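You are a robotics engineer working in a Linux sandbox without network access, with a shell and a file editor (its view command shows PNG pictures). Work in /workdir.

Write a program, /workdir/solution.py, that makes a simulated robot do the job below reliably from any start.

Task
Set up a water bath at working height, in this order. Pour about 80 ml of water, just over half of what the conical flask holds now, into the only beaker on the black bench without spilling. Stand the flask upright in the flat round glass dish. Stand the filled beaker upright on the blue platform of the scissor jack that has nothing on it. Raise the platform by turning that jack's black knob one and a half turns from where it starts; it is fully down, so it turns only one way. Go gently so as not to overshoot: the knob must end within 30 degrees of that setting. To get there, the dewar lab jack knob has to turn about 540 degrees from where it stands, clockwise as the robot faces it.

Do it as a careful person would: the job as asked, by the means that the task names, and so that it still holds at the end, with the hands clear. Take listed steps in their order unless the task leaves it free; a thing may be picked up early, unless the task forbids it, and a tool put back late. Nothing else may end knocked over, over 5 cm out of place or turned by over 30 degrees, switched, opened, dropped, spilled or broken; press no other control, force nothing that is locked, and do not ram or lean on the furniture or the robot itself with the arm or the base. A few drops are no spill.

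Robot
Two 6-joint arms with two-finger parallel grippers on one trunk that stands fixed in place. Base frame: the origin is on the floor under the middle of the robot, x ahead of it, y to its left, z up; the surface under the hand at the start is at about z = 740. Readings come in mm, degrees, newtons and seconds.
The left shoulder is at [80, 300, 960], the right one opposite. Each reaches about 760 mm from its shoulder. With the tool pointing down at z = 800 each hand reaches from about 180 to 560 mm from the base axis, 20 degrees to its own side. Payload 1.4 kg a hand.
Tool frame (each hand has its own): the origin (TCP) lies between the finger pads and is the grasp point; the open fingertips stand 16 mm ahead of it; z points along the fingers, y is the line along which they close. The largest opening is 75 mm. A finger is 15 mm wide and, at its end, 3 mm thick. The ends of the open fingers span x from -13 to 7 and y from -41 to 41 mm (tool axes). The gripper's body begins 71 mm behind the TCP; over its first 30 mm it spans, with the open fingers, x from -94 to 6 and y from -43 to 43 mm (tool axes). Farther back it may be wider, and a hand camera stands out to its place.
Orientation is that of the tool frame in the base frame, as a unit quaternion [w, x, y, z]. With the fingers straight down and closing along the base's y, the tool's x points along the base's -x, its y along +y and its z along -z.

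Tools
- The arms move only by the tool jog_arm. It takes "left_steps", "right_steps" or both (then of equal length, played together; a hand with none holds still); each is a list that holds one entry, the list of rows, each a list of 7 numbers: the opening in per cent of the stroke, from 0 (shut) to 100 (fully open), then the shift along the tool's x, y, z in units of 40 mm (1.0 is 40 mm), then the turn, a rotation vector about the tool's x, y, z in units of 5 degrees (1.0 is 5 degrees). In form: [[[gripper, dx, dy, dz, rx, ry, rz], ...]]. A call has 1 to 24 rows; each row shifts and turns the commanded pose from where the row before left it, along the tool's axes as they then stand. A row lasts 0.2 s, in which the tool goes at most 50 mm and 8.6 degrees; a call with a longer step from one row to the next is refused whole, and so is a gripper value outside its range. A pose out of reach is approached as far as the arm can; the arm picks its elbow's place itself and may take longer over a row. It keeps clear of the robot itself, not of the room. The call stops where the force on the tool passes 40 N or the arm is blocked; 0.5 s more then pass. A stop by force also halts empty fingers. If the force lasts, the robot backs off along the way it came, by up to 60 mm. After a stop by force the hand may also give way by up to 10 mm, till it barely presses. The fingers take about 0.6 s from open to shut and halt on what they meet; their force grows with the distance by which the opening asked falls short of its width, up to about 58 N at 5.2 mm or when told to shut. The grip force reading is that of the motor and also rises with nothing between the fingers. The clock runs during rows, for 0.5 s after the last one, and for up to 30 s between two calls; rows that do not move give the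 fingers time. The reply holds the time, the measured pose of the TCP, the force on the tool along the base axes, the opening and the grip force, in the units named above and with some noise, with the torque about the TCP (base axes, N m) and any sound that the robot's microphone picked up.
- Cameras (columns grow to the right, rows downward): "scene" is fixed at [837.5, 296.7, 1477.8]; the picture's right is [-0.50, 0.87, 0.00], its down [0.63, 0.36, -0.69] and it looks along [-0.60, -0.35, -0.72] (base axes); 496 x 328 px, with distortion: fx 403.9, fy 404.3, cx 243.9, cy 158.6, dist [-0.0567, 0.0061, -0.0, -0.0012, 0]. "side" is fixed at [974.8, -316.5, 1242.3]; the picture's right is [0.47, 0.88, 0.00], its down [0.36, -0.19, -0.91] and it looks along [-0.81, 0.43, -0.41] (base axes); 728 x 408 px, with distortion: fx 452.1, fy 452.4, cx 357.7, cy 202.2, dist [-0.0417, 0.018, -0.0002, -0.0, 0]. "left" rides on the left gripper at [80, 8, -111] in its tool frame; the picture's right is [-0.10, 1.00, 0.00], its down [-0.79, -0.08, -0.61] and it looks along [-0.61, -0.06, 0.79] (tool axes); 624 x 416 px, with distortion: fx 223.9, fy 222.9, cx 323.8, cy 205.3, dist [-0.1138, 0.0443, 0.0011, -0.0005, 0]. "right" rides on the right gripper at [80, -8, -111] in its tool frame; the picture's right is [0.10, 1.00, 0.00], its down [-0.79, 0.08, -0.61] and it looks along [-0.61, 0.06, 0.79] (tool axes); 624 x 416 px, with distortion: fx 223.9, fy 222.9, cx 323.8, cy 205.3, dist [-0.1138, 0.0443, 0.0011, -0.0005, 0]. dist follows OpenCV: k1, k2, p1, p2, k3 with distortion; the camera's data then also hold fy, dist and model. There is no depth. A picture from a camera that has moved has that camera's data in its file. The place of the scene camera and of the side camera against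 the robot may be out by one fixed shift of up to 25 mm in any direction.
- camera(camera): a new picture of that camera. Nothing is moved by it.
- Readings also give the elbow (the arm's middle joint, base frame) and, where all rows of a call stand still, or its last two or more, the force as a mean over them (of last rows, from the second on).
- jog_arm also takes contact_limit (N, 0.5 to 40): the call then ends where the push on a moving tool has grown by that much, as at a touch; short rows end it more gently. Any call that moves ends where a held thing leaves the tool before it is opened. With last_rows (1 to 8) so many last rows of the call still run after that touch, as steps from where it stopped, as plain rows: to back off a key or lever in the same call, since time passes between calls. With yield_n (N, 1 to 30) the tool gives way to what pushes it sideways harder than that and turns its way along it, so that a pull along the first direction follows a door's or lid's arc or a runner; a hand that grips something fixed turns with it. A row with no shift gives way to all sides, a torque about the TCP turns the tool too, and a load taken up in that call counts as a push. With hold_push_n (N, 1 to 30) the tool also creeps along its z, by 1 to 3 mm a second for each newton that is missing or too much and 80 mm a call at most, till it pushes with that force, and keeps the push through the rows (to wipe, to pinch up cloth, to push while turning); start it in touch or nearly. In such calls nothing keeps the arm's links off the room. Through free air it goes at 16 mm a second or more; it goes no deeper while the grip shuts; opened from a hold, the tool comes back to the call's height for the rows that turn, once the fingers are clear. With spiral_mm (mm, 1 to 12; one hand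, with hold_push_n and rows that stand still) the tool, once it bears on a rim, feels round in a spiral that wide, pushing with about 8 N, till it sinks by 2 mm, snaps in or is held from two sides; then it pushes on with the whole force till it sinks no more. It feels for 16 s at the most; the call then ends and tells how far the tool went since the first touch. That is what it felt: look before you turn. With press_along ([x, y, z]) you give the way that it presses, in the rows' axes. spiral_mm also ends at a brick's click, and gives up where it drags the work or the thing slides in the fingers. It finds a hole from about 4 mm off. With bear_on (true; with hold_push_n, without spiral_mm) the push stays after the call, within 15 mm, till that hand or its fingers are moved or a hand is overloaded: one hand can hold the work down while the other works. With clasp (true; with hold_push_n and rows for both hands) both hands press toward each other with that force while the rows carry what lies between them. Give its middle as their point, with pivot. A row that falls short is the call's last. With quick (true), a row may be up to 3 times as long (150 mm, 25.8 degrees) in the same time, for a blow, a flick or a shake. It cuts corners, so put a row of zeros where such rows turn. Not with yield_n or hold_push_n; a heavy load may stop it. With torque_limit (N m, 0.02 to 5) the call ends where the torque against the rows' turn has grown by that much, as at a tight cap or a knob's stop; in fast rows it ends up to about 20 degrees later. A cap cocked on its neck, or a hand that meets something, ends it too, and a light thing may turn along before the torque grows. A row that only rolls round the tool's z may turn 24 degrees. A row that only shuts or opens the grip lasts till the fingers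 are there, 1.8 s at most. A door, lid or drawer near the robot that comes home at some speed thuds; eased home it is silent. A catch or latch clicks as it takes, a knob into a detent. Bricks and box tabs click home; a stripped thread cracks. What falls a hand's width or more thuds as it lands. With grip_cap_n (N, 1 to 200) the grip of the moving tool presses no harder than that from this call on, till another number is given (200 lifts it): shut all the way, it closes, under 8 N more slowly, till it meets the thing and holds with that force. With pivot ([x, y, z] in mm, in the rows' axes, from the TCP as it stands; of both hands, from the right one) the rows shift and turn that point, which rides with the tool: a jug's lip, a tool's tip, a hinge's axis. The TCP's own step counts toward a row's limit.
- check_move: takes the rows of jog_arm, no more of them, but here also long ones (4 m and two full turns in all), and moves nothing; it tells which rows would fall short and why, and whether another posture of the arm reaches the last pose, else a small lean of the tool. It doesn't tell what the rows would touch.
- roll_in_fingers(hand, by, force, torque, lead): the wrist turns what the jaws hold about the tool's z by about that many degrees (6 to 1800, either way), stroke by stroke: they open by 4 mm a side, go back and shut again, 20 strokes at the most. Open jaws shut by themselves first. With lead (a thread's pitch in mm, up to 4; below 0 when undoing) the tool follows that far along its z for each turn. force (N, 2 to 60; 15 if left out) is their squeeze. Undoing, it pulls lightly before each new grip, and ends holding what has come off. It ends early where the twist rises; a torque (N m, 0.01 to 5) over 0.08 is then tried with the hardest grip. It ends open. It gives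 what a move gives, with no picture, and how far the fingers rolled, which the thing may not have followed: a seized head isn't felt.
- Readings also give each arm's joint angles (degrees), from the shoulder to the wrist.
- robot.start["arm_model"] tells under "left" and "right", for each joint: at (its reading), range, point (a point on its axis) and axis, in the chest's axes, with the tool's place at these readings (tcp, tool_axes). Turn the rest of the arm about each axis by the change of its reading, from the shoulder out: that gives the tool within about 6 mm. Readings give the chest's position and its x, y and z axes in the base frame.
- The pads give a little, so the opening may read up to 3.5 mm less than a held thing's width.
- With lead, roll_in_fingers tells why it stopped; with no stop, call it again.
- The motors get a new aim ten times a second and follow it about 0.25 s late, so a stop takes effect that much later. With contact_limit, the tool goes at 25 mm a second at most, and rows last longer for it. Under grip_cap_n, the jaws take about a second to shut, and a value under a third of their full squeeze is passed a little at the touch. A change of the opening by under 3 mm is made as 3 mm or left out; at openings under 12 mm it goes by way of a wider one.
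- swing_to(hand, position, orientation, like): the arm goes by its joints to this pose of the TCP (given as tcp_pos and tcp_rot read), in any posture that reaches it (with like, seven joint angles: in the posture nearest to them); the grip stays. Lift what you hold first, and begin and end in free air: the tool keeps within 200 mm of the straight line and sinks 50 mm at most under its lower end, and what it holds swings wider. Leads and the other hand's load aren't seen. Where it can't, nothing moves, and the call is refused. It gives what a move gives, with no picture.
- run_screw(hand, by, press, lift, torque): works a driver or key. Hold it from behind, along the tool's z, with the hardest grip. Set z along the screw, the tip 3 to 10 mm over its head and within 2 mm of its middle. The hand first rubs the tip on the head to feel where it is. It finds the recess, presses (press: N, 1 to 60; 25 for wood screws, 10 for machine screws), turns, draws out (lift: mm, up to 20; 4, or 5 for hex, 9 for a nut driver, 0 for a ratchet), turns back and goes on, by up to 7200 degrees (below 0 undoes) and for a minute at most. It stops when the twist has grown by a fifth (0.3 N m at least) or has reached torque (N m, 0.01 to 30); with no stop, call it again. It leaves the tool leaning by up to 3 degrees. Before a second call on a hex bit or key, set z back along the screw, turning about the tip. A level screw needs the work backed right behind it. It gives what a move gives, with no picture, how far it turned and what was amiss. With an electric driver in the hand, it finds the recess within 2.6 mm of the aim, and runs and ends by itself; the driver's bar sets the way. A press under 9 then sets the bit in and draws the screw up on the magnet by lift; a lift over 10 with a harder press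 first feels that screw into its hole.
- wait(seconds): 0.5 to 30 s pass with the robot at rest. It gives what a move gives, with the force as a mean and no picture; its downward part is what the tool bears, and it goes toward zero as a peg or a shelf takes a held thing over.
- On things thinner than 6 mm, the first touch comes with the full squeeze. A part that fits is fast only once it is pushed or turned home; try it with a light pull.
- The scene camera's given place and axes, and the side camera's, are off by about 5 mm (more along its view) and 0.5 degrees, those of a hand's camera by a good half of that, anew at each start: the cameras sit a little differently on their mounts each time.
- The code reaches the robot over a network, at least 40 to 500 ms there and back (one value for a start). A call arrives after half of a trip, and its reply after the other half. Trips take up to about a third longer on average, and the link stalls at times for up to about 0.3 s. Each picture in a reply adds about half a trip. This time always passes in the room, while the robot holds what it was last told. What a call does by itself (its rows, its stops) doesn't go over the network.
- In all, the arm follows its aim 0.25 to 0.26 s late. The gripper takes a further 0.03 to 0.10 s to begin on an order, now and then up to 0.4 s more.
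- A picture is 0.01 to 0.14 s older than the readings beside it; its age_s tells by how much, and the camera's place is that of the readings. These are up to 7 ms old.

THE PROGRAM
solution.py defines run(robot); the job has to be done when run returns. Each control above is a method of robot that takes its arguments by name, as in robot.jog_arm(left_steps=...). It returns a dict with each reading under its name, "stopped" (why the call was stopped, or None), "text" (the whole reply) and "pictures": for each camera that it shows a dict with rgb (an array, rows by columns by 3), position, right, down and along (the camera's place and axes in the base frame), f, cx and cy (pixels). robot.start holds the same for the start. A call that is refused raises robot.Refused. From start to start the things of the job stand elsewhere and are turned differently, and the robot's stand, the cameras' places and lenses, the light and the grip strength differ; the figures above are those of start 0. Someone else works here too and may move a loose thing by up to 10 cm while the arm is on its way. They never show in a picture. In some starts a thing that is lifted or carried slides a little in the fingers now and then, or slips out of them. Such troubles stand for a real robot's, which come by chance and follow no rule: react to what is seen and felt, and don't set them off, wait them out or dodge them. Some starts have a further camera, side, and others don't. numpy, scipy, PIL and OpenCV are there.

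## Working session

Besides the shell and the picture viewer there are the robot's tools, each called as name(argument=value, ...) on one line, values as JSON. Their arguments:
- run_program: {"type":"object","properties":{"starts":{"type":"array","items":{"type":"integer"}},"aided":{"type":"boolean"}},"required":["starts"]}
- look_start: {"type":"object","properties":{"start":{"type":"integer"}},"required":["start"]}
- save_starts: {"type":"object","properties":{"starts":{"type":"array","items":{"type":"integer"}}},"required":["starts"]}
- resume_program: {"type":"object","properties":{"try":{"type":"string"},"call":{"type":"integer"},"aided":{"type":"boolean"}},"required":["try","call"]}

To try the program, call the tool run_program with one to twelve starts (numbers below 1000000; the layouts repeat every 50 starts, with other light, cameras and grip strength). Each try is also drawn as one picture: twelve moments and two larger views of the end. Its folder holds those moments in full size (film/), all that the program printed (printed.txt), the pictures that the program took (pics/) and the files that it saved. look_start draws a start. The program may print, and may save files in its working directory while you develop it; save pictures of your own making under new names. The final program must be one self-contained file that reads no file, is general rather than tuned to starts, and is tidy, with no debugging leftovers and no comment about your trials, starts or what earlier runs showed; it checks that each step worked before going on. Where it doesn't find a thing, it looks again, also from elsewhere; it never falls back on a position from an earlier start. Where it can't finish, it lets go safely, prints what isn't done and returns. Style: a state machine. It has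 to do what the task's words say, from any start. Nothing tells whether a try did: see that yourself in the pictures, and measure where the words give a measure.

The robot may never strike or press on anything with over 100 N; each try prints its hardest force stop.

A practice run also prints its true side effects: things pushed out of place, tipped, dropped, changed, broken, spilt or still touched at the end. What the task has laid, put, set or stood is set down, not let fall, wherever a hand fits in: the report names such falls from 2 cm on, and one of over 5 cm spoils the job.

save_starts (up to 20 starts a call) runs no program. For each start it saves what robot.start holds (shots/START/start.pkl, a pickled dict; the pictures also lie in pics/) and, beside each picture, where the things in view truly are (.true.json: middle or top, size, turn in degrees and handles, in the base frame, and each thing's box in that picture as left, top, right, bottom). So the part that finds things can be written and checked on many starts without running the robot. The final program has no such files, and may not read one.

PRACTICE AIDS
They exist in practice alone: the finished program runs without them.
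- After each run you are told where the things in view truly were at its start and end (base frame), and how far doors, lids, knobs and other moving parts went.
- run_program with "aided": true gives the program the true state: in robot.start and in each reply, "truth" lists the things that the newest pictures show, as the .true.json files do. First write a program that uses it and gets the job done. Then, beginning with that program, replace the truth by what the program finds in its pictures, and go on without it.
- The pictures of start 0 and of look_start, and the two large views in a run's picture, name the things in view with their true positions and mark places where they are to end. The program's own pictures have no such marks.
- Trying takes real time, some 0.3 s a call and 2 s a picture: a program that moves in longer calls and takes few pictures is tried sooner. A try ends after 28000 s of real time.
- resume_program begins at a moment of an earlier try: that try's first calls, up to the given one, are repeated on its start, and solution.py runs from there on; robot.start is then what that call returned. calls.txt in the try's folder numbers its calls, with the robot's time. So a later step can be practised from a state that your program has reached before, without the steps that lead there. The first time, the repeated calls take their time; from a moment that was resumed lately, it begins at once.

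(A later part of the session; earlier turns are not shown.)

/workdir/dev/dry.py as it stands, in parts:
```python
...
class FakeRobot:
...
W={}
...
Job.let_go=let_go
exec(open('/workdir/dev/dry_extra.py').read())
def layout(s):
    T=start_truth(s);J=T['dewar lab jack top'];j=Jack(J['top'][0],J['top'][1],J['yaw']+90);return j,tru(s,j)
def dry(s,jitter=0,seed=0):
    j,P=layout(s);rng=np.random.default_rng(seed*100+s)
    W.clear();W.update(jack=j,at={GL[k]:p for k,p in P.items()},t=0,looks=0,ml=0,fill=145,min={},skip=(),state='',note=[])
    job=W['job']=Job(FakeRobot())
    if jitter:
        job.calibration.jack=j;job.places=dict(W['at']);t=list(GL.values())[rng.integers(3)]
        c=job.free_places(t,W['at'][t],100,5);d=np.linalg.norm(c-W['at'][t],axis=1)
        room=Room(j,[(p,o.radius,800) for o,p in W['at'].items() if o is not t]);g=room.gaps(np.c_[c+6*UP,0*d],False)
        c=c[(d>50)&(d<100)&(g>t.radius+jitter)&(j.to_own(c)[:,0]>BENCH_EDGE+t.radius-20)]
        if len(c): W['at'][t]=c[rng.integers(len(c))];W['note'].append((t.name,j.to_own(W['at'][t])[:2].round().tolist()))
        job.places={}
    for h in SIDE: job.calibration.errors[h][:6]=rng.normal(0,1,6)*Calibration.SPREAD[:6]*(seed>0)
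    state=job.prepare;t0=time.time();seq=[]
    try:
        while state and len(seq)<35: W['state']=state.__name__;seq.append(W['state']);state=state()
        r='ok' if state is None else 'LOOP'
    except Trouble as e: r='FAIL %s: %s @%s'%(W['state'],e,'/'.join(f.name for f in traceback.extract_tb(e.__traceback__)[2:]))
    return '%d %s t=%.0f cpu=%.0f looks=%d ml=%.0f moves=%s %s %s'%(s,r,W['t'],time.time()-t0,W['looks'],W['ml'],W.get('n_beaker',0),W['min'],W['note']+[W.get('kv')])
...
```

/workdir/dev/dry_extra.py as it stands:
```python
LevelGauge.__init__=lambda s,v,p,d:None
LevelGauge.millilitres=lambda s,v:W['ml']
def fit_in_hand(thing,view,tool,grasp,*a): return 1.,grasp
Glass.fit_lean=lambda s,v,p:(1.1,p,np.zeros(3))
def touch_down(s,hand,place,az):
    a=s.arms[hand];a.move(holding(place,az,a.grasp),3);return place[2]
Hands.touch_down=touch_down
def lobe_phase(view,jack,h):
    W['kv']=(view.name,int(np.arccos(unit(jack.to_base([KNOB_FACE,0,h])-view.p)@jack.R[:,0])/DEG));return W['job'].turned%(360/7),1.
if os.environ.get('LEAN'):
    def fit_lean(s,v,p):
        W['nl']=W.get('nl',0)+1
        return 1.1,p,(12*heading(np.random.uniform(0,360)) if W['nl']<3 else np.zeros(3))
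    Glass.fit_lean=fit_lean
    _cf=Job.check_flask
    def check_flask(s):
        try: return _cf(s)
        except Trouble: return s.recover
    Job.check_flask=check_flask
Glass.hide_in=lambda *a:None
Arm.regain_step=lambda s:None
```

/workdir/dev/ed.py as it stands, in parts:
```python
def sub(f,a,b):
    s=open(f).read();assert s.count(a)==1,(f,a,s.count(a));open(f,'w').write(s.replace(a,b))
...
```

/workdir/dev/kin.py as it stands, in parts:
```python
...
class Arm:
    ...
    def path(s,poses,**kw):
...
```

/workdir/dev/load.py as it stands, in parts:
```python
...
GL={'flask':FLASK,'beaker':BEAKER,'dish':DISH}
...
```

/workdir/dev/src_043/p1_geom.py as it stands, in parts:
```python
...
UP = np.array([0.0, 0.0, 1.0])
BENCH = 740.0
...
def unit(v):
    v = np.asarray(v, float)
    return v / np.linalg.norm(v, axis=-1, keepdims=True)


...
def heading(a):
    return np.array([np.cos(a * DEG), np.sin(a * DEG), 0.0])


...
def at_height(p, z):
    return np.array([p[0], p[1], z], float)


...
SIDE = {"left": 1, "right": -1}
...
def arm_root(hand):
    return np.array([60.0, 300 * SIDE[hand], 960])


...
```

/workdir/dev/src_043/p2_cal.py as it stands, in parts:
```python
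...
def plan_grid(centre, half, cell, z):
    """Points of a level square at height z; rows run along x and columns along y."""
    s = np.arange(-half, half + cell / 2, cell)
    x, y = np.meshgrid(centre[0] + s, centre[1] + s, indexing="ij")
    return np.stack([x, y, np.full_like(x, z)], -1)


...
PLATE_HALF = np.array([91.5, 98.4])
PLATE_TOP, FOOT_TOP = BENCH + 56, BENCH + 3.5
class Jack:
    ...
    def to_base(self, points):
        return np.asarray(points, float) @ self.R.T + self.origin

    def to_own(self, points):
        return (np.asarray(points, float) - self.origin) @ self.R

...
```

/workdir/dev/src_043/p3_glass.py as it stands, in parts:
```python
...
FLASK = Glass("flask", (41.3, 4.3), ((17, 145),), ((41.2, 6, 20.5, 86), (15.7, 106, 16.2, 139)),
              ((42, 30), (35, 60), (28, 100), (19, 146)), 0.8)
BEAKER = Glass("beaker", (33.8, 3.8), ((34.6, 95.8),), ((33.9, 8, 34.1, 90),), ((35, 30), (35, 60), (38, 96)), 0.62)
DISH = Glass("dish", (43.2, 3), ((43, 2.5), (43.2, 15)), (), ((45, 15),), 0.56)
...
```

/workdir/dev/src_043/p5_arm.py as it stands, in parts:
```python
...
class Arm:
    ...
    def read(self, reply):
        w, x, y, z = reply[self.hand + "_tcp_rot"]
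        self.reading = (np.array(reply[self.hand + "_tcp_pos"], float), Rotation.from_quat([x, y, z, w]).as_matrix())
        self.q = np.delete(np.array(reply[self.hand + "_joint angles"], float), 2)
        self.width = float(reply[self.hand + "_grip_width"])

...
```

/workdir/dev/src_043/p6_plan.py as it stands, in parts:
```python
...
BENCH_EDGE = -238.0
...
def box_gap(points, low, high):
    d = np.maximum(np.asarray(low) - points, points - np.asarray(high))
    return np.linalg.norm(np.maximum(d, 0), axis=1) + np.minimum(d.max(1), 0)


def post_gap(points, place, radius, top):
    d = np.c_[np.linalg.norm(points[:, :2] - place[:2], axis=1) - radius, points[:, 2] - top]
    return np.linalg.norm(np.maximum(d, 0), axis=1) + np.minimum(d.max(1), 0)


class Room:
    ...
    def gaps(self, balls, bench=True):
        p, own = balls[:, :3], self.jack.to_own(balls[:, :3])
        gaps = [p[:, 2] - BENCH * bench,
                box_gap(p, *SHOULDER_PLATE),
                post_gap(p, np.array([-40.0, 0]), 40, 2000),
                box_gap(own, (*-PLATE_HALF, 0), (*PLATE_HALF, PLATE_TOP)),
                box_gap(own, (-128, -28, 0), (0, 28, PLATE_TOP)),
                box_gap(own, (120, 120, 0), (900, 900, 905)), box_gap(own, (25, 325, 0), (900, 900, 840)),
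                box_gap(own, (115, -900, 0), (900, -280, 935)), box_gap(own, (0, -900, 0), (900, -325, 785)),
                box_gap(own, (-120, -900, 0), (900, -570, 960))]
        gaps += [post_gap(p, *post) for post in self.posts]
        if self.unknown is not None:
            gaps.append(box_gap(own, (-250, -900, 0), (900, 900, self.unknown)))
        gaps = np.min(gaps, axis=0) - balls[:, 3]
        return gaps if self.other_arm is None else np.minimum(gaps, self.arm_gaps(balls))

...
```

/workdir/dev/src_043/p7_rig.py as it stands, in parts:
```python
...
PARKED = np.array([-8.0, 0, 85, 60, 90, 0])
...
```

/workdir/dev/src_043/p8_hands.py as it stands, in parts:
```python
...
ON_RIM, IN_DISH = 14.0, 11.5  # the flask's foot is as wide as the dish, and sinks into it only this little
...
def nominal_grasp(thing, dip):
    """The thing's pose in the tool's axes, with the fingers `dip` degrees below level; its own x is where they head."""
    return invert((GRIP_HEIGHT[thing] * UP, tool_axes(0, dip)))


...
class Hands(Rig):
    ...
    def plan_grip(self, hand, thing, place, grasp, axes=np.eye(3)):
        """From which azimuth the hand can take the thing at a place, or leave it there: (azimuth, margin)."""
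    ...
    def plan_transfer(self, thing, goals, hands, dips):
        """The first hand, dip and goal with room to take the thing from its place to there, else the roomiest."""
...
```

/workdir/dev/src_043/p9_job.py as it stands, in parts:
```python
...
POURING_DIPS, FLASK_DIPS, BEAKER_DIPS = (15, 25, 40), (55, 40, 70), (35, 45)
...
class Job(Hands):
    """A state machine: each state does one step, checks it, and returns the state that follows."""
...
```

```bash
cd /workdir && grep -n "PLATE_HALF\s*[,=]" src/p2_cal.py | head -3; cat > dev/mc.py <<'E'
import sys;ARG=sys.argv[1:];__name__='mc'
exec(open('/workdir/dev/dry.py').read())
def real_gap(own,r,others):
    p=np.c_[own[:,:2],np.full(len(own),760)]
    g=[box_gap(p,(*-PLATE_HALF,0),(*PLATE_HALF,900)),box_gap(p,(-133,-27,0),(0,27,900)),box_gap(p,(125,134,0),(900,900,900)),
       post_gap(p,np.array([60,360]),30,900),post_gap(p,np.array([60,440]),30,900),box_gap(p,(4,-470,0),(92,-330,900)),box_gap(p,(120,-900,0),(900,-285,900)),
       p[:,0]-BENCH_EDGE+10]+[post_gap(p,o,ro,900) for o,ro in others]
    return np.min(g,0)-r
def moves(s,t,n,rng):
    j,P=layout(s);at={GL[k]:p for k,p in P.items()}
    c=at[t]+np.array([rng.uniform(40,100)*heading(rng.uniform(0,360)) for _ in range(n*8)])
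    r=lambda t:35 if t is BEAKER else t.radius
    return j,at,c[real_gap(j.to_own(c),r(t),[(j.to_own(p),r(o)) for o,p in at.items() if o is not t])>4][:n]
def trial(s,name,n):
    t=GL[name];rng=np.random.default_rng(s);j,at,C=moves(s,t,n,rng);out=[]
    for c in C:
        job=Job(FakeRobot());job.calibration.jack=j;job.places={**at,t:c}
        for h in SIDE: job.arms[h].q=job.arms[h].target=PARKED
        try:
            if t is BEAKER:
                toward=unit(at_height(arm_root('left')-j.origin,0))
                job.plan_transfer(BEAKER,[at_height(j.origin+o*toward,PLATE_TOP) for o in (0,15,30)],['left','right'],BEAKER_DIPS)
            else:
                job.plan_transfer(FLASK,[job.places[FLASK]],['right','left'],POURING_DIPS)
                job.plan_transfer(FLASK,[job.places[DISH]+IN_DISH*UP],['right','left'],FLASK_DIPS)
            out.append((s,1,j.to_own(c)[:2].round()))
        except Trouble as e: out.append((s,0,j.to_own(c)[:2].round()))
    return out
if ARG:
    import multiprocessing as mp,__main__;__main__.trial=trial;trial.__module__='__main__'
    with mp.Pool(2) as p: R=sum(p.starmap(trial,[(s,ARG[0],int(ARG[1])) for s in range(50)],1),[])
    print(ARG[0],'ok',sum(r[1] for r in R),'of',len(R));print([(s,p.astype(int).tolist()) for s,ok,p in R if not ok])
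E
export OMP_NUM_THREADS=1; time python3 dev/mc.py beaker 12;python3 dev/mc.py dish 12;python3 dev/mc.py flask 8
```

```text
107:PLATE_HALF = np.array([91.5, 98.4])
beaker ok 0 of 600
[(0, [0, 324]), (0, [52, 250]), (0, [86, 200]), (0, [0, 170]), (0, [77, 217]), (0, [-79, 222]), (0, [-41, 273]), (0, [40, 275]), (0, [-38, 182]), (0, [-47, 297]), (0, [-37, 180]), (0, [-52, 298]), (1, [-99, 166]), (1, [-120, 172]), (1, [-94, 200]), (1, [-152, 130]), (1, [-205, 215]), (1, [-170, 240]), (1, [-182, 271]), (1, [-97, 179]), (1, [-181, 91]), (1, [-178, 259]), (1, [-117, 178]), (1, [-113, 235]), (2, [-185, 231]), (2, [-94, 226]), (2, [-178, 102]), (2, [-120, 195]), (2, [-199, 131]), (2, [-125, 237]), (2, [-200, 120]), (2, [-208, 88]), (2, [-144, 236]), (2, [-153, 85]), (2, [-116, 151]), (2, [-192, 114]), (3, [5, 205]), (3, [-41, 179]), (3, [38, 218]), (3, [65, 215]), (3, [-62, 153]), (3, [-21, 239]), (3, [41, 153]), (3, [-22, 213]), (3, [54, 194]), (3, [17, 242]), (3, [75, 216]), (3, [-70, 216]), (4, [-121, 166]), (4, [-201, 56]), (4, [-108, 147]), (4, [-152, 148]), (4, [-207, 33]), (4, [-193, 26]), (4, [-147, 155]), (4, [-132, 142]), (4, [-176, 176]), (4, [-198, 139]), (4, [-198, 117]), (4, [-175, 46]), (5, [-77, 197]), (5, [-125, 349]), (5, [-141, 308]), (5, [-47, 297]), (5, [-66, 279]), (5, [-101, 358]), (5, [-44, 269]), (5, [-57, 201]), (5, [-172, 282]), (5, [-34, 309]), (5, [-119, 352]), (5, [-24, 316]), (6, [-176, 302]), (6, [-180, 285]), (6, [-203, 168]), (6, [-175, 312]), (6, [-79, 298]), (6, [-111, 207]), (6, [-96, 236]), (6, [-117, 154]), (6, [-125, 283]), (6, [-81, 295]), (6, [-188, 242]), (6, [-105, 207]), (7, [-89, 258]), (7, [-137, 390]), (7, [-110, 263]), (7, [-133, 269]), (7, [-161, 362]), (7, [-203, 324]), (7, [-124, 209]), (7, [-74, 300]), (7, [-123, 350]), (7,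 [-77, 326]), (7, [-193, 301]), (7, [-92, 271]), (8, [-70, 266]), (8, [-116, 214]), (8, [-201, 329]), (8, [-176, 319]), (8, [-176, 277]), (8, [-132, 325]), (8, [-112, 319]), (8, [-208, 312]), (8, [-176, 241]), (8, [-176, 210]), (8, [-74, 348]), (8, [-143, 332]), (9, [-185, 285]), (9, [-150, 120]), (9, [-92, 153]), (9, [-84, 150]), (9, [-202, 211]), (9, [-100, 222]), (9, [-144, 160]), (9, [-142, 98]), (9, [-180, 138]), (9, [-167, 137]), (9, [-152, 139]), (9, [-65, 186]), (10, [-156, 324]), (10, [-129, 302]), (10, [-136, 283]), (10, [-138, 162]), (10, [-119, 213]), (10, [-180, 156]), (10, [-100, 194]), (10, [-183, 181]), (10, [-142, 203]), (10, [-150, 187]), (10, [-125, 219]), (10, [-208, 176]), (11, [-120, 219]), (11, [2, 233]), (11, [-28, 198]), (11, [-42, 251]), (11, [-142, 152]), (11, [-134, 215]), (11, [-85, 298]), (11, [-61, 172]), (11, [-152, 213]), (11, [-157, 192]), (11, [-45, 314]), (11, [-145, 226]), (12, [-134, 155]), (12, [-164, 220]), (12, [-179, 234]), (12, [-126, 226]), (12, [-188, 220]), (12, [-125, 143]), (12, [-165, 225]), (12, [-110, 147]), (12, [-146, 156]), (12, [-132, 116]), (12, [-174, 237]), (12, [-160, 256]), (13, [-29, 156]), (13, [-92, 317]), (13, [-43, 213]), (13, [-8, 229]), (13, [9, 219]), (13, [-63, 175]), (13, [-127, 245]), (13, [-160, 276]), (13, [-33, 276]), (13, [-174, 229]), (13, [-76, 174]), (13, [-181, 205]), (14, [-152, 99]), (14, [-126, 196]), (14, [-152, 120]), (14, [-126, 178]), (14, [-170, 127]), (14, [-156, 172]), (14, [-203, 67]), (14, [-198, 64]), (14, [-161, 236]), (14, [-184, 210]), (14, [-183, 117]), (14, [-123, 161]), (15, [-116, 193]), (15, [-163, 276]), (15, [-202, 296]), (15, [-138, 263]), (15, [-107, 206]), (15, [-125, 253]), (15, [-151, 226]), (15, [-127, 253]), (15, [-134, 235]), (15, [-135, 260]), (15, [-120, 176]),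 (15, [-207, 163]), (16, [-160, 248]), (16, [-120, 254]), (16, [-17, 227]), (16, [-37, 143]), (16, [-79, 176]), (16, [-110, 169]), (16, [-111, 171]), (16, [4, 208]), (16, [-52, 285]), (16, [-104, 280]), (16, [-123, 310]), (16, [-155, 257]), (17, [-161, 261]), (17, [-126, 193]), (17, [-164, 184]), (17, [-122, 205]), (17, [-192, 221]), (17, [-172, 97]), (17, [-191, 246]), (17, [-170, 138]), (17, [-149, 181]), (17, [-203, 258]), (17, [-170, 159]), (17, [-204, 226]), (18, [-203, 180]), (18, [-141, 271]), (18, [-141, 290]), (18, [-195, 184]), (18, [-118, 182]), (18, [-94, 258]), (18, [-103, 247]), (18, [-125, 312]), (18, [-144, 199]), (18, [-145, 197]), (18, [-123, 305]), (18, [-197, 193]), (19, [-127, 291]), (19, [-167, 322]), (19, [-157, 222]), (19, [-133, 285]), (19, [-194, 206]), (19, [-192, 188]), (19, [-113, 291]), (19, [-180, 312]), (19, [-130, 303]), (19, [-181, 209]), (19, [-183, 343]), (19, [-142, 253]), (20, [-95, 308]), (20, [-87, 287]), (20, [5, 290]), (20, [-118, 320]), (20, [-50, 372]), (20, [-25, 253]), (20, [-91, 248]), (20, [-103, 240]), (20, [-60, 359]), (20, [-75, 328]), (20, [-82, 257]), (20, [-64, 216]), (21, [-97, 182]), (21, [-117, 181]), (21, [-191, 93]), (21, [-142, 235]), (21, [-196, 52]), (21, [-146, 187]), (21, [-204, 83]), (21, [-100, 138]), (21, [-143, 200]), (21, [-133, 219]), (21, [-142, 184]), (21, [-180, 216]), (22, [-97, 275]), (22, [-143, 179]), (22, [-49, 211]), (22, [-69, 138]), (22, [-157, 201]), (22, [-44, 240]), (22, [-150, 276]), (22, [-101, 165]), (22, [-65, 256]), (22, [-63, 184]), (22, [-92, 275]), (22, [-161, 213]), (23, [39, 213]), (23, [14, 232]), (23, [-78, 197]), (23, [-34, 234]), (23, [-39, 194]), (23, [-41, 219]), (23, [-20, 148]), (23, [2, 271]), (23, [11, 251]), (23, [-46, 182]), (23, [-77, 208]), (23, [60, 239]), (24, [-184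, 119]), (24, [-135, 138]), (24, [-172, 40]), (24, [-152, 133]), (24, [-168, 134]), (24, [-145, 150]), (24, [-192, 133]), (24, [-164, 164]), (24, [-159, 173]), (24, [-192, 35]), (24, [-175, 142]), (24, [-108, 150]), (25, [-142, 135]), (25, [-177, 173]), (25, [-184, 182]), (25, [-178, 75]), (25, [-172, 62]), (25, [-151, 183]), (25, [-123, 169]), (25, [-201, 85]), (25, [-183, 55]), (25, [-158, 159]), (25, [-151, 115]), (25, [-151, 86]), (26, [-49, 352]), (26, [-66, 240]), (26, [-140, 256]), (26, [-18, 351]), (26, [-23, 348]), (26, [-94, 342]), (26, [-153, 271]), (26, [-58, 335]), (26, [-13, 223]), (26, [-6, 249]), (26, [-8, 256]), (26, [21, 248]), (27, [-110, 192]), (27, [-140, 265]), (27, [-102, 259]), (27, [-114, 251]), (27, [-205, 156]), (27, [-146, 245]), (27, [-129, 316]), (27, [-145, 322]), (27, [-163, 268]), (27, [-183, 177]), (27, [-141, 212]), (27, [-112, 282]), (28, [-72, 214]), (28, [-56, 292]), (28, [-161, 312]), (28, [-52, 246]), (28, [-124, 204]), (28, [-115, 220]), (28, [-60, 314]), (28, [-194, 356]), (28, [-190, 268]), (28, [-63, 283]), (28, [-167, 315]), (28, [-182, 242]), (29, [-197, 226]), (29, [-143, 161]), (29, [-187, 196]), (29, [-160, 227]), (29, [-151, 143]), (29, [-200, 224]), (29, [-106, 140]), (29, [-196, 208]), (29, [-110, 179]), (29, [-118, 139]), (29, [-179, 114]), (29, [-139, 137]), (30, [-131, 168]), (30, [-170, 62]), (30, [-180, 54]), (30, [-133, 121]), (30, [-130, 176]), (30, [-200, 180]), (30, [-196, 196]), (30, [-182, 190]), (30, [-150, 169]), (30, [-133, 219]), (30, [-147, 180]), (30, [-184, 228]), (31, [-111, 337]), (31, [-103, 318]), (31, [-158, 289]), (31, [-86, 296]), (31, [-187, 319]), (31, [-136, 313]), (31, [-196, 274]), (31, [-104, 240]), (31, [-203, 175]), (31, [-159, 172]), (31, [-86, 303]), (31, [-153, 323]), (32, [-38, 205]),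 (32, [-21, 283]), (32, [-40, 140]), (32, [-80, 249]), (32, [-50, 211]), (32, [72, 187]), (32, [-54, 206]), (32, [44, 279]), (32, [11, 269]), (32, [70, 184]), (32, [-32, 237]), (32, [52, 247]), (33, [-68, 140]), (33, [-10, 263]), (33, [-55, 226]), (33, [-90, 145]), (33, [-59, 163]), (33, [44, 185]), (33, [-33, 207]), (33, [80, 179]), (33, [-73, 198]), (33, [50, 196]), (33, [-36, 260]), (33, [-86, 223]), (34, [-145, 182]), (34, [-205, 166]), (34, [-157, 144]), (34, [-98, 156]), (34, [-104, 195]), (34, [-136, 288]), (34, [-81, 211]), (34, [-103, 274]), (34, [-117, 182]), (34, [-191, 253]), (34, [-184, 155]), (34, [-148, 179]), (35, [-89, 322]), (35, [60, 275]), (35, [15, 306]), (35, [25, 269]), (35, [42, 256]), (35, [-93, 383]), (35, [-67, 286]), (35, [-63, 362]), (35, [-37, 397]), (35, [64, 282]), (35, [-80, 375]), (35, [-52, 264]), (36, [-185, 258]), (36, [-93, 177]), (36, [-110, 270]), (36, [-194, 260]), (36, [-71, 196]), (36, [-154, 280]), (36, [-196, 233]), (36, [-140, 171]), (36, [-208, 157]), (36, [-184, 238]), (36, [-155, 300]), (36, [-201, 256]), (37, [-138, 124]), (37, [-107, 152]), (37, [-151, 212]), (37, [-4, 233]), (37, [-55, 226]), (37, [-57, 234]), (37, [-66, 271]), (37, [-110, 139]), (37, [-111, 235]), (37, [-143, 142]), (37, [-31, 191]), (37, [-9, 197]), (38, [-88, 332]), (38, [-144, 200]), (38, [5, 286]), (38, [-179, 264]), (38, [-154, 269]), (38, [-45, 284]), (38, [-129, 189]), (38, [-152, 252]), (38, [-141, 298]), (38, [-62, 216]), (38, [-139, 212]), (38, [-62, 336]), (39, [-171, 178]), (39, [-147, 181]), (39, [-202, 49]), (39, [-200, 60]), (39, [-147, 185]), (39, [-207, 139]), (39, [-89, 192]), (39, [-169, 223]), (39, [-201, 161]), (39, [-191, 167]), (39, [-203, 191]), (39, [-133, 82]), (40, [-115, 195]), (40, [-133, 122]), (40, [-168, 190]), (40, [-129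, 181]), (40, [-196, 108]), (40, [-163, 237]), (40, [-154, 225]), (40, [-165, 226]), (40, [-163, 207]), (40, [-159, 155]), (40, [-145, 134]), (40, [-203, 81]), (41, [-107, 147]), (41, [-96, 202]), (41, [-171, 318]), (41, [-174, 202]), (41, [-161, 202]), (41, [-64, 180]), (41, [-172, 270]), (41, [-43, 232]), (41, [-28, 278]), (41, [-71, 316]), (41, [-167, 216]), (41, [-78, 321]), (42, [-182, 114]), (42, [-107, 194]), (42, [-133, 117]), (42, [-198, 215]), (42, [-96, 173]), (42, [-118, 130]), (42, [-143, 267]), (42, [-85, 229]), (42, [-204, 269]), (42, [-75, 140]), (42, [-123, 282]), (42, [-87, 219]), (43, [-26, 274]), (43, [-80, 217]), (43, [-90, 327]), (43, [-109, 337]), (43, [-164, 272]), (43, [-26, 191]), (43, [-112, 308]), (43, [-37, 254]), (43, [-46, 235]), (43, [-190, 233]), (43, [-37, 229]), (43, [-31, 226]), (44, [-184, 174]), (44, [-151, 88]), (44, [-208, 169]), (44, [-100, 137]), (44, [-159, 194]), (44, [-153, 85]), (44, [-199, 176]), (44, [-198, 224]), (44, [-173, 46]), (44, [-147, 173]), (44, [-168, 183]), (44, [-128, 174]), (45, [-133, 143]), (45, [-152, 153]), (45, [-196, 166]), (45, [-123, 157]), (45, [-106, 156]), (45, [-91, 245]), (45, [-134, 252]), (45, [-86, 245]), (45, [-130, 274]), (45, [-132, 255]), (45, [-126, 299]), (45, [-190, 144]), (46, [-125, 271]), (46, [-72, 234]), (46, [-85, 240]), (46, [-177, 311]), (46, [-72, 227]), (46, [-49, 337]), (46, [-113, 367]), (46, [-54, 264]), (46, [-67, 347]), (46, [-162, 321]), (46, [-113, 247]), (46, [-88, 267]), (47, [-44, 214]), (47, [-140, 262]), (47, [-68, 237]), (47, [-168, 204]), (47, [-65, 262]), (47, [-27, 202]), (47, [-43, 221]), (47, [-16, 149]), (47, [-117, 244]), (47, [-175, 197]), (47, [-4, 153]), (47, [-126, 143]), (48, [-199, 213]), (48, [-124, 220]), (48, [-154, 364]), (48, [-135, 304]), (48, [-205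, 321]), (48, [-195, 202]), (48, [-204, 359]), (48, [-172, 239]), (48, [-193, 220]), (48, [-122, 356]), (48, [-207, 325]), (48, [-88, 323]), (49, [-135, 188]), (49, [-129, 178]), (49, [-5, 229]), (49, [3, 220]), (49, [-30, 268]), (49, [-150, 156]), (49, [-96, 161]), (49, [-171, 182]), (49, [-58, 254]), (49, [1, 244]), (49, [-155, 279]), (49, [-50, 247])]
dish ok 0 of 600
[(0, [-54, -170]), (0, [-20, -220]), (0, [-106, -250]), (0, [-29, -203]), (0, [-185, -198]), (0, [-147, -147]), (0, [-144, -238]), (0, [-153, -123]), (0, [-143, -240]), (0, [-158, -122]), (0, [-105, -221]), (0, [-43, -218]), (1, [-88, -248]), (1, [-109, -241]), (1, [-83, -213]), (1, [-141, -284]), (1, [-194, -199]), (1, [-159, -174]), (1, [-171, -143]), (1, [-86, -234]), (1, [-170, -322]), (1, [-167, -155]), (1, [-106, -235]), (1, [-102, -179]), (2, [-151, -173]), (2, [-60, -177]), (2, [-144, -301]), (2, [-86, -209]), (2, [-165, -273]), (2, [-91, -166]), (2, [-166, -284]), (2, [-178, -275]), (2, [-174, -316]), (2, [-110, -167]), (2, [-195, -230]), (2, [-119, -318]), (3, [-105, -158]), (3, [-186, -246]), (3, [-151, -184]), (3, [-45, -148]), (3, [-172, -210]), (3, [-165, -237]), (3, [-143, -249]), (3, [-69, -210]), (3, [-132, -150]), (3, [-189, -251]), (3, [-99, -271]), (3, [-120, -243]), (4, [-102, -221]), (4, [-148, -191]), (4, [-172, -333]), (4, [-99, -311]), (4, [-111, -298]), (4, [-135, -210]), (4, [-120, -287]), (4, [-178, -209]), (4, [-137, -293]), (4, [-174, -202]), (4, [-177, -350]), (4, [-159, -215]), (5, [-177, -406]), (5, [-146, -305]), (5, [-165, -323]), (5, [-143, -334]), (5, [-156, -401]), (5, [-133, -293]), (5, [-123, -287]), (5, [-153, -382]), (5, [-166, -356]), (5, [-116, -312]), (5, [-126, -322]), (5, [-188, -387]), (6, [-158, -214]), (6, [-143, -184]), (6, [-163, -266]), (6, [-172, -138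]), (6, [-152, -214]), (6, [-134, -221]), (6, [-199, -82]), (6, [-140, -219]), (6, [-154, -212]), (6, [-112, -234]), (6, [-180, -136]), (6, [-197, -217]), (7, [-71, -442]), (7, [-120, -310]), (7, [-92, -436]), (7, [-116, -431]), (7, [-143, -338]), (7, [-185, -376]), (7, [-107, -491]), (7, [-56, -400]), (7, [-105, -350]), (7, [-59, -374]), (7, [-175, -399]), (7, [-74, -429]), (8, [-139, -317]), (8, [-184, -369]), (8, [-180, -264]), (8, [-142, -235]), (8, [-181, -275]), (8, [-185, -237]), (8, [-111, -283]), (8, [-125, -245]), (8, [-153, -261]), (8, [-147, -290]), (8, [-135, -283]), (8, [-154, -348]), (9, [-79, -220]), (9, [-96, -294]), (9, [-74, -367]), (9, [-61, -368]), (9, [-46, -366]), (9, [-136, -338]), (9, [-107, -348]), (9, [-51, -263]), (9, [-103, -354]), (9, [-50, -406]), (9, [-36, -255]), (9, [-121, -352]), (10, [-83, -221]), (10, [-63, -262]), (10, [-65, -383]), (10, [-46, -333]), (10, [-156, -239]), (10, [-107, -390]), (10, [-110, -364]), (10, [-69, -342]), (10, [-77, -358]), (10, [-52, -326]), (10, [-140, -251]), (10, [-154, -350]), (11, [-154, -307]), (11, [-31, -293]), (11, [-62, -328]), (11, [-76, -275]), (11, [-176, -374]), (11, [-168, -311]), (11, [-119, -228]), (11, [-95, -354]), (11, [-186, -313]), (11, [-191, -334]), (11, [-78, -212]), (11, [-179, -299]), (12, [-19, -262]), (12, [-117, -199]), (12, [-140, -170]), (12, [-8, -254]), (12, [-23, -246]), (12, [-124, -263]), (12, [-74, -237]), (12, [-117, -217]), (12, [-68, -238]), (12, [-91, -283]), (12, [-96, -263]), (12, [-145, -215]), (13, [-69, -442]), (13, [-131, -282]), (13, [-83, -385]), (13, [-48, -369]), (13, [-103, -423]), (13, [-167, -353]), (13, [-72, -322]), (13, [-116, -424]), (13, [-159, -394]), (13, [-52, -304]), (13, [-176, -387]), (13, [-56, -347]), (14, [-107, -358]), (14, [-177, -379]), (14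, [-81, -262]), (14, [-166, -374]), (14, [-191, -339]), (14, [-189, -201]), (14, [-106, -338]), (14, [-80, -280]), (14, [-125, -331]), (14, [-110, -286]), (14, [-157, -391]), (14, [-153, -393]), (15, [-89, -245]), (15, [-128, -224]), (15, [-77, -294]), (15, [-157, -248]), (15, [-46, -344]), (15, [-132, -358]), (15, [-69, -323]), (15, [-102, -351]), (15, [-149, -266]), (15, [-136, -239]), (15, [-144, -248]), (15, [-160, -289]), (16, [-174, -350]), (16, [-71, -377]), (16, [-92, -460]), (16, [-134, -427]), (16, [-165, -435]), (16, [-166, -433]), (16, [-51, -396]), (16, [-107, -319]), (16, [-159, -324]), (16, [-178, -294]), (16, [-184, -355]), (16, [-154, -431]), (17, [-147, -190]), (17, [-111, -259]), (17, [-150, -268]), (17, [-107, -246]), (17, [-178, -231]), (17, [-157, -354]), (17, [-176, -206]), (17, [-155, -314]), (17, [-134, -270]), (17, [-189, -193]), (17, [-155, -293]), (17, [-189, -226]), (18, [-155, -233]), (18, [-147, -229]), (18, [-70, -231]), (18, [-46, -155]), (18, [-181, -245]), (18, [-192, -229]), (18, [-175, -204]), (18, [-55, -166]), (18, [-96, -213]), (18, [-97, -216]), (18, [-184, -212]), (18, [-149, -220]), (19, [-114, -153]), (19, [-154, -121]), (19, [-144, -222]), (19, [-119, -158]), (19, [-181, -238]), (19, [-179, -256]), (19, [-100, -152]), (19, [-167, -131]), (19, [-117, -141]), (19, [-168, -235]), (19, [-170, -101]), (19, [-129, -191]), (20, [-146, -328]), (20, [-138, -349]), (20, [-45, -346]), (20, [-168, -316]), (20, [-101, -264]), (20, [-76, -382]), (20, [-141, -388]), (20, [-42, -287]), (20, [-153, -396]), (20, [-111, -277]), (20, [-126, -308]), (20, [-132, -379]), (21, [-190, -414]), (21, [-52, -316]), (21, [-72, -318]), (21, [-166, -447]), (21, [-146, -406]), (21, [-97, -264]), (21, [-151, -447]), (21, [-101, -311]), (21, [-174, -278]), (21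, [-159, -415]), (21, [-56, -360]), (21, [-177, -350]), (22, [-188, -106]), (22, [-140, -170]), (22, [-160, -243]), (22, [-134, -141]), (22, [-192, -216]), (22, [-155, -126]), (22, [-154, -197]), (22, [-183, -106]), (22, [-151, -131]), (22, [-129, -152]), (22, [-124, -171]), (22, [-129, -189]), (23, [-101, -235]), (23, [-139, -121]), (23, [-187, -119]), (23, [-191, -160]), (23, [-194, -135]), (23, [-178, -238]), (23, [-153, -249]), (23, [-172, -206]), (23, [-106, -230]), (23, [-53, -164]), (23, [-151, -82]), (23, [-142, -249]), (24, [-172, -270]), (24, [-196, -307]), (24, [-189, -335]), (24, [-43, -256]), (24, [-86, -380]), (24, [-192, -260]), (24, [-27, -285]), (24, [-193, -357]), (24, [-143, -267]), (24, [-94, -248]), (24, [-195, -275]), (24, [-179, -244]), (25, [-120, -283]), (25, [-70, -284]), (25, [-61, -419]), (25, [-77, -275]), (25, [-70, -382]), (25, [-131, -335]), (25, [-65, -395]), (25, [-133, -293]), (25, [-43, -274]), (25, [-159, -350]), (25, [-133, -372]), (25, [-132, -289]), (26, [-123, -260]), (26, [-140, -372]), (26, [-92, -261]), (26, [-97, -264]), (26, [-168, -270]), (26, [-132, -277]), (26, [-88, -389]), (26, [-80, -363]), (26, [-83, -356]), (26, [-54, -364]), (26, [-78, -247]), (26, [-125, -247]), (27, [-104, -374]), (27, [-134, -301]), (27, [-97, -307]), (27, [-108, -315]), (27, [-140, -321]), (27, [-124, -250]), (27, [-140, -244]), (27, [-157, -298]), (27, [-178, -389]), (27, [-136, -354]), (27, [-106, -284]), (27, [-166, -281]), (28, [-78, -244]), (28, [-62, -167]), (28, [-167, -146]), (28, [-130, -254]), (28, [-121, -238]), (28, [-196, -190]), (28, [-69, -176]), (28, [-173, -143]), (28, [-189, -216]), (28, [-150, -229]), (28, [-165, -118]), (28, [-170, -146]), (29, [-190, -85]), (29, [-136, -150]), (29, [-180, -115]), (29, [-119, -232]), (29, [-153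, -84]), (29, [-143, -168]), (29, [-193, -87]), (29, [-99, -171]), (29, [-189, -102]), (29, [-111, -172]), (29, [-172, -197]), (29, [-132, -174]), (30, [-191, -263]), (30, [-180, -311]), (30, [-83, -350]), (30, [-96, -248]), (30, [-196, -321]), (30, [-176, -329]), (30, [-135, -354]), (30, [-145, -363]), (30, [-90, -333]), (30, [-182, -314]), (30, [-97, -296]), (30, [-94, -240]), (31, [-171, -125]), (31, [-163, -144]), (31, [-146, -165]), (31, [-196, -148]), (31, [-164, -221]), (31, [-146, -159]), (31, [-172, -288]), (31, [-173, -299]), (31, [-174, -162]), (31, [-180, -293]), (31, [-172, -156]), (31, [-179, -119]), (32, [-169, -234]), (32, [-152, -156]), (32, [-171, -298]), (32, [-181, -228]), (32, [-185, -232]), (32, [-87, -159]), (32, [-120, -170]), (32, [-163, -202]), (32, [-79, -192]), (32, [-147, -169]), (32, [-176, -246]), (32, [-86, -232]), (33, [-143, -388]), (33, [-85, -266]), (33, [-130, -302]), (33, [-164, -383]), (33, [-134, -365]), (33, [-108, -321]), (33, [-76, -401]), (33, [-147, -330]), (33, [-110, -268]), (33, [-161, -305]), (33, [-82, -307]), (33, [-63, -412]), (34, [-51, -335]), (34, [-111, -350]), (34, [-62, -373]), (34, [-121, -391]), (34, [-96, -264]), (34, [-135, -364]), (34, [-89, -362]), (34, [-54, -338]), (34, [-142, -258]), (34, [-154, -293]), (34, [-124, -270]), (34, [-41, -244]), (35, [-53, -325]), (35, [-98, -293]), (35, [-88, -330]), (35, [-71, -343]), (35, [-98, -217]), (35, [-105, -282]), (35, [-180, -313]), (35, [-84, -249]), (35, [-101, -225]), (35, [-176, -237]), (35, [-150, -202]), (35, [-49, -317]), (36, [-118, -309]), (36, [-135, -215]), (36, [-96, -290]), (36, [-179, -206]), (36, [-165, -314]), (36, [-180, -185]), (36, [-126, -233]), (36, [-150, -324]), (36, [-138, -287]), (36, [-85, -299]), (36, [-142, -214]), (36, [-122, -314]), (37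, [-165, -138]), (37, [-167, -130]), (37, [-176, -93]), (37, [-141, -173]), (37, [-119, -167]), (37, [-146, -162]), (37, [-188, -229]), (37, [-143, -160]), (37, [-197, -244]), (37, [-132, -162]), (37, [-195, -85]), (37, [-119, -189]), (38, [-122, -183]), (38, [-172, -186]), (38, [-189, -253]), (38, [-188, -134]), (38, [-177, -294]), (38, [-148, -220]), (38, [-162, -253]), (38, [-163, -184]), (38, [-148, -194]), (38, [-128, -226]), (38, [-172, -162]), (38, [-169, -198]), (39, [-141, -238]), (39, [-90, -176]), (39, [-54, -293]), (39, [-67, -172]), (39, [-121, -304]), (39, [-119, -293]), (39, [-67, -169]), (39, [-126, -215]), (39, [-120, -193]), (39, [-44, -303]), (39, [-159, -227]), (39, [-110, -187]), (40, [-146, -381]), (40, [-27, -267]), (40, [-45, -340]), (40, [-153, -244]), (40, [-126, -378]), (40, [-81, -273]), (40, [-42, -281]), (40, [-135, -263]), (40, [-108, -354]), (40, [-76, -225]), (40, [-150, -267]), (40, [-186, -321]), (41, [-187, -385]), (41, [-176, -330]), (41, [-144, -352]), (41, [-123, -300]), (41, [-109, -254]), (41, [-151, -216]), (41, [-158, -211]), (41, [-126, -342]), (41, [-170, -242]), (41, [-142, -214]), (41, [-111, -291]), (41, [-198, -228]), (42, [-168, -319]), (42, [-93, -239]), (42, [-119, -315]), (42, [-183, -217]), (42, [-82, -260]), (42, [-103, -303]), (42, [-129, -166]), (42, [-71, -203]), (42, [-199, -298]), (42, [-190, -164]), (42, [-61, -293]), (42, [-108, -150]), (43, [-54, -266]), (43, [-64, -157]), (43, [-138, -211]), (43, [-86, -175]), (43, [-164, -251]), (43, [-73, -278]), (43, [-102, -191]), (43, [-131, -249]), (43, [-117, -218]), (43, [-22, -181]), (43, [-136, -233]), (43, [-127, -202]), (44, [-172, -196]), (44, [-107, -255]), (44, [-139, -282]), (44, [-196, -201]), (44, [-84, -286]), (44, [-88, -233]), (44, [-99, -294]), (44, [-147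, -175]), (44, [-141, -285]), (44, [-187, -193]), (44, [-186, -146]), (44, [-161, -324]), (45, [-160, -286]), (45, [-179, -276]), (45, [-150, -273]), (45, [-133, -273]), (45, [-118, -184]), (45, [-160, -177]), (45, [-113, -185]), (45, [-157, -156]), (45, [-159, -174]), (45, [-152, -130]), (45, [-123, -225]), (45, [-131, -193]), (46, [-195, -228]), (46, [-142, -266]), (46, [-155, -260]), (46, [-72, -159]), (46, [-142, -272]), (46, [-119, -162]), (46, [-183, -133]), (46, [-124, -235]), (46, [-137, -152]), (46, [-183, -253]), (46, [-158, -232]), (46, [-90, -236]), (47, [-147, -257]), (47, [-168, -339]), (47, [-171, -234]), (47, [-178, -380]), (47, [-169, -364]), (47, [-168, -210]), (47, [-130, -269]), (47, [-145, -251]), (47, [-119, -322]), (47, [-147, -336]), (47, [-142, -378]), (47, [-149, -357]), (48, [-127, -333]), (48, [-158, -189]), (48, [-139, -249]), (48, [-199, -351]), (48, [-176, -314]), (48, [-196, -333]), (48, [-126, -197]), (48, [-92, -230]), (48, [-194, -207]), (48, [-103, -324]), (48, [-194, -198]), (48, [-136, -276]), (49, [-187, -319]), (49, [-181, -330]), (49, [-57, -278]), (49, [-49, -287]), (49, [-82, -239]), (49, [-148, -346]), (49, [-110, -253]), (49, [-51, -263]), (49, [-102, -260]), (49, [-175, -369]), (49, [-133, -194]), (49, [-175, -303])]
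< truncated lines 6-7 >
...0, [145, -136]), (0, [8, -219]), (0, [155, -167]), (1, [71, -271]), (1, [50, -264]), (1, [-48, -222]), (1, [76, -236]), (1, [-52, -232]), (1, [-35, -222]), (1, [0, -197]), (1, [-12, -166]), (2, [11, -188]), (2, [102, -192]), (2, [76, -224]), (2, [71, -181]), (2, [52, -182]), (2, [-33, -245]), (2, [65, -213]), (2, [67, -276]), (3, [55, -207]), (3, [9, -233]), (3, [88, -194]), (3, [115, -197]), (3, [-12, -259]), (3, [29, -173]), (3, [28, -199]), (3, [104, -218]), (4, [-44, -197]), (4, [138, -142]), (4, [-37, -215]), (4, [-41, -177]), (4, [68, -254]), (4, [141, -232]), (4, [13, -222]), (4, [129, -219]), (5, [-16, -158]), (5, [-32, -198]), (5, [62, -209]), (5, [43, -227]), (5, [8, -148]), (5, [65, -238]), (5, [-63, -224]), (5, [75, -197]), (6, [-5, -214]), (6, [-9, -230]), (6, [-4, -203]), (6, [93, -218]), (6, [46, -233]), (6, [-48, -237]), (6, [91, -220]), (6, [-16, -273]), (7, [54, -156]), (7, [58, -277]), (7, [-45, -223]), (7, [31, -184]), (7, [-11, -222]), (7, [-25, -264]), (7, [69, -196]), (7, [115, -220]), (8, [-15, -181]), (8, [10, -191]), (8, [10, -233]), (8, [54, -185]), (8, [74, -191]), (8, [-23, -198]), (8, [9, -269]), (8, [112, -162]), (9, [9, -196]), (9, [110, -184]), (9, [67, -247]), (9, [31, -269]), (9, [44, -270]), (9, [59, -268]), (9, [146, -221]), (9, [128, -161]), (10, [44, -250]), (10, [63, -200]), (10, [2, -257]), (10, [82, -218]), (10, [-1, -231]), (10, [40, -209]), (10, [32, -225]), (10, [57, -193]), (11, [7, -201]), (11, [130, -187]), (11, [99, -222]), (11, [85, -169]), (11, [-15, -268]), (11, [-7, -205]), (11, [66, -248]), (11, [-25, -207]), (12, [88, -189]), (12, [95, -244]), (12, [97, -201]), (12, [112, -197]), (12, [106, -236]), (12, [76, -188]), (12, [91, -228]), (12, [40, -219]), (13, [62, -251]), (13, [48, -194]), (13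, [83, -178]), (13, [100, -188]), (13, [28, -232]), (13, [-36, -162]), (13, [-83, -178]), (13, [15, -233]), (14, [83, -244]), (14, [-44, -204]), (14, [13, -265]), (14, [-30, -211]), (14, [109, -148]), (14, [24, -260]), (14, [-33, -184]), (14, [-1, -225]), (15, [43, -214]), (15, [4, -194]), (15, [68, -227]), (15, [81, -237]), (15, [55, -264]), (15, [-25, -218]), (15, [79, -237]), (15, [73, -255]), (16, [-2, -176]), (16, [39, -170]), (16, [142, -197]), (16, [79, -247]), (16, [48, -255]), (16, [47, -253]), (16, [162, -216]), (16, [3, -167]), (17, [-8, -157]), (17, [-18, -234]), (17, [116, -184]), (17, [-12, -226]), (17, [77, -193]), (17, [120, -171]), (17, [-25, -239]), (17, [49, -156]), (18, [53, -257]), (18, [115, -166]), (18, [-24, -232]), (18, [-4, -231]), (18, [115, -146]), (18, [61, -253]), (18, [162, -179]), (18, [27, -269]), (19, [65, -168]), (19, [36, -238]), (19, [-41, -263]), (19, [60, -174]), (19, [-85, -225]), (19, [-1, -253]), (19, [1, -272]), (19, [-57, -216]), (20, [-2, -183]), (20, [6, -204]), (20, [111, -169]), (20, [99, -201]), (20, [-24, -171]), (20, [105, -171]), (20, [68, -237]), (20, [142, -194]), (21, [-29, -232]), (21, [116, -187]), (21, [-5, -265]), (21, [15, -224]), (21, [10, -265]), (21, [2, -233]), (21, [105, -178]), (21, [-16, -168]), (22, [52, -186]), (22, [7, -282]), (22, [-8, -260]), (22, [106, -221]), (22, [0, -185]), (22, [85, -206]), (22, [57, -186]), (22, [-11, -248]), (23, [78, -201]), (23, [52, -181]), (23, [-40, -217]), (23, [4, -179]), (23, [0, -220]), (23, [-3, -195]), (23, [19, -266]), (23, [138, -224]), (24, [-66, -179]), (24, [-59, -207]), (24, [44, -252]), (24, [103, -157]), (24, [-63, -229]), (24, [-65, -147]), (24, [-1, -218]), (24, [-57, -157]), (25, [90, -175]), (25, [63, -272]), (25, [115, -218]), (25, [54, -235]), (25, [-7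, -188]), (25, [59, -248]), (25, [-9, -146]), (25, [-35, -203]), (26, [27, -187]), (26, [58, -188]), (26, [53, -191]), (26, [-18, -197]), (26, [18, -204]), (26, [67, -283]), (26, [72, -174]), (26, [25, -174]), (27, [-68, -182]), (27, [-37, -198]), (27, [-10, -177]), (27, [60, -189]), (27, [-15, -153]), (27, [98, -195]), (27, [-50, -206]), (27, [-59, -160]), (28, [107, -208]), (28, [2, -187]), (28, [48, -279]), (28, [103, -186]), (28, [-27, -231]), (28, [100, -217]), (28, [-4, -184]), (28, [-20, -257]), (29, [-33, -260]), (29, [3, -187]), (29, [57, -252]), (29, [-36, -215]), (29, [13, -217]), (29, [-55, -317]), (29, [40, -186]), (29, [-70, -215]), (30, [-14, -248]), (30, [81, -233]), (30, [-38, -211]), (30, [83, -225]), (30, [12, -222]), (30, [-4, -239]), (30, [16, -205]), (30, [30, -212]), (31, [-20, -229]), (31, [-6, -157]), (31, [86, -191]), (31, [-13, -256]), (31, [31, -259]), (31, [78, -257]), (31, [76, -268]), (31, [47, -249]), (32, [-26, -258]), (32, [-9, -180]), (32, [-38, -252]), (32, [-42, -256]), (32, [56, -183]), (32, [23, -194]), (32, [-20, -226]), (32, [64, -216]), (33, [-19, -251]), (33, [-6, -165]), (33, [-40, -246]), (33, [-10, -228]), (33, [94, -206]), (33, [16, -184]), (33, [48, -264]), (33, [129, -212]), (34, [69, -231]), (34, [9, -246]), (34, [58, -269]), (34, [110, -218]), (34, [133, -202]), (34, [97, -231]), (34, [24, -160]), (34, [31, -258]), (35, [-3, -171]), (35, [146, -219]), (35, [101, -187]), (35, [111, -224]), (35, [128, -237]), (35, [94, -176]), (35, [19, -207]), (35, [115, -143]), (36, [-26, -202]), (36, [-62, -179]), (36, [-66, -238]), (36, [66, -283]), (36, [49, -189]), (36, [-35, -200]), (36, [5, -180]), (36, [-37, -227]), (37, [-34, -234]), (37, [113, -213]), (37, [62, -220]), (37, [60, -212]), (37, [51, -175]), (37, [6, -211]), (37, [81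, -244]), (37, [92, -194]), (38, [76, -149]), (38, [21, -280]), (38, [169, -194]), (38, [-14, -216]), (38, [10, -212]), (38, [119, -197]), (38, [13, -228]), (38, [23, -183]), (39, [30, -174]), (39, [53, -170]), (39, [53, -167]), (39, [120, -230]), (39, [112, -160]), (39, [-2, -161]), (39, [68, -269]), (39, [111, -182]), (40, [-3, -266]), (40, [116, -152]), (40, [98, -225]), (40, [17, -263]), (40, [62, -158]), (40, [101, -166]), (40, [8, -148]), (40, [35, -239]), (41, [58, -269]), (41, [-17, -153]), (41, [-21, -269]), (41, [-8, -269]), (41, [-18, -201]), (41, [111, -239]), (41, [125, -193]), (41, [83, -155]), (42, [-56, -182]), (42, [69, -221]), (42, [-21, -199]), (42, [80, -242]), (42, [33, -148]), (42, [91, -185]), (42, [-37, -280]), (42, [-28, -146]), (43, [141, -214]), (43, [77, -161]), (43, [58, -150]), (43, [55, -179]), (43, [130, -233]), (43, [163, -214]), (43, [68, -282]), (43, [39, -195]), (44, [127, -184]), (44, [95, -211]), (44, [4, -226]), (44, [150, -215]), (44, [146, -162]), (44, [135, -223]), (44, [93, -214]), (44, [21, -185]), (45, [-10, -223]), (45, [-10, -259]), (45, [32, -267]), (45, [-19, -225]), (45, [-33, -191]), (45, [137, -187]), (45, [95, -180]), (45, [142, -188]), (46, [107, -172]), (46, [-17, -255]), (46, [107, -167]), (46, [106, -186]), (46, [59, -189]), (46, [-5, -160]), (46, [54, -262]), (46, [41, -179]), (47, [40, -281]), (47, [92, -156]), (47, [71, -238]), (47, [61, -279]), (47, [70, -263]), (47, [-32, -166]), (47, [25, -254]), (47, [109, -168]), (48, [-36, -200]), (48, [-8, -231]), (48, [68, -224]), (48, [-58, -177]), (48, [-4, -242]), (48, [19, -205]), (48, [-61, -146]), (48, [-1, -224]), (49, [4, -222]), (49, [10, -233]), (49, [134, -181]), (49, [142, -190]), (49, [109, -142]), (49, [-11, -255]), (49, [43, -249]), (49, [-32, -228])]
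real	0m12.087s
user	0m22.552s
sys	0m0.156s
```

```bash
cd /workdir; sed -i 's/job.places={\*\*at,t:c}/job.places={**at,t:c};job.ceiling=None/; s/for s,ok,p in R if not ok\])/for s,ok,p in R if not ok][:25])/' dev/mc.py; export OMP_NUM_THREADS=1; (python3 dev/mc.py beaker 12;python3 dev/mc.py dish 12;python3 dev/mc.py flask 8) | cut -c1-700
```

```text
beaker ok 600 of 600
[]
dish ok 600 of 600
[]
flask ok 396 of 400
[(9, [146, -221]), (16, [162, -216]), (18, [162, -179]), (43, [130, -233])]
```

```bash
cd /workdir && python3 - <<'E'
import sys;sys.path.insert(0,'dev')
from ed import *
sub('src/p6_plan.py','box_gap(own, (25, 325, 0), (900, 900, 840)),','box_gap(own, (60, 360, 0), (900, 900, 815)) - 32,')
sub('dev/dry.py','''        if len(c): W['at'][t]''','''        if jitter<0:
            t=(BEAKER,DISH)[-jitter-1];c=plan_grid(W['at'][t],100,3,BENCH).reshape(-1,3);d=np.linalg.norm(c-W['at'][t],axis=1)
            g=real_gap(j.to_own(c),35 if t is BEAKER else 44,[(j.to_own(p),o.radius) for o,p in W['at'].items() if o is not t])
            c=c[(d>40)&(d<100)&(g>4)&(g<14)&(j.to_own(c)[:,0]>BENCH_EDGE+t.radius+15)]
        if len(c): W['at'][t]''')
s=open('dev/mc.py').read();i=s.index('def real_gap');k=s.index('def moves')
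open('dev/dry_extra.py','a').write(s[i:k])
E
cat > /tmp/t.py <<'E'
import sys;sys.argv=sys.argv[:1]
exec(open('/workdir/dev/mc.py').read())
j,P=layout(0);at={GL[k]:p for k,p in P.items()}
for own in ((83,291),(86,295),(60,292),(30,300),(0,330),(-5,360),(86,140),(86,200)):
    job=Job(FakeRobot());job.calibration.jack=j;job.ceiling=None;job.places={**at,BEAKER:j.to_base([*own,740])}
    for h in SIDE: job.arms[h].q=job.arms[h].target=PARKED
    print(own,[(d,np.round(job.plan_grip('left',BEAKER,job.places[BEAKER],nominal_grasp(BEAKER,d)),1).tolist() if job.plan_grip('left',BEAKER,job.places[BEAKER],nominal_grasp(BEAKER,d))[0] is not None else None) for d in (25,35,45,55)])
E
python3 /tmp/t.py
```

```text
(83, 291) [(25, [49.0, -7.4]), (35, [39.0, -7.9]), (45, [29.0, -13.2]), (55, None)]
(86, 295) [(25, [49.4, -10.5]), (35, [39.4, -11.8]), (45, [29.4, -17.2]), (55, None)]
(60, 292) [(25, [49.0, -2.6]), (35, [59.0, 7.5]), (45, [49.0, 1.5]), (55, [39.0, -7.5])]
(30, 300) [(25, [50.0, -2.6]), (35, [50.0, 20.8]), (45, [50.0, 21.2]), (55, [70.0, 20.1])]
(0, 330) [(25, [-15.9, -2.6]), (35, [14.1, 20.6]), (45, [14.1, 21.1]), (55, [14.1, 21.8])]
(-5, 360) [(25, [-11.8, -2.6]), (35, [8.2, 20.3]), (45, [8.2, 22.0]), (55, [8.2, 22.7])]
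(86, 140) [(25, [2.5, -3.7]), (35, [2.5, -3.9]), (45, [12.5, -4.1]), (55, [12.5, -0.8])]
(86, 200) [(25, [-11.2, -2.6]), (35, [-1.2, 15.9]), (45, [-1.2, 8.2]), (55, [-1.2, -9.5])]
```

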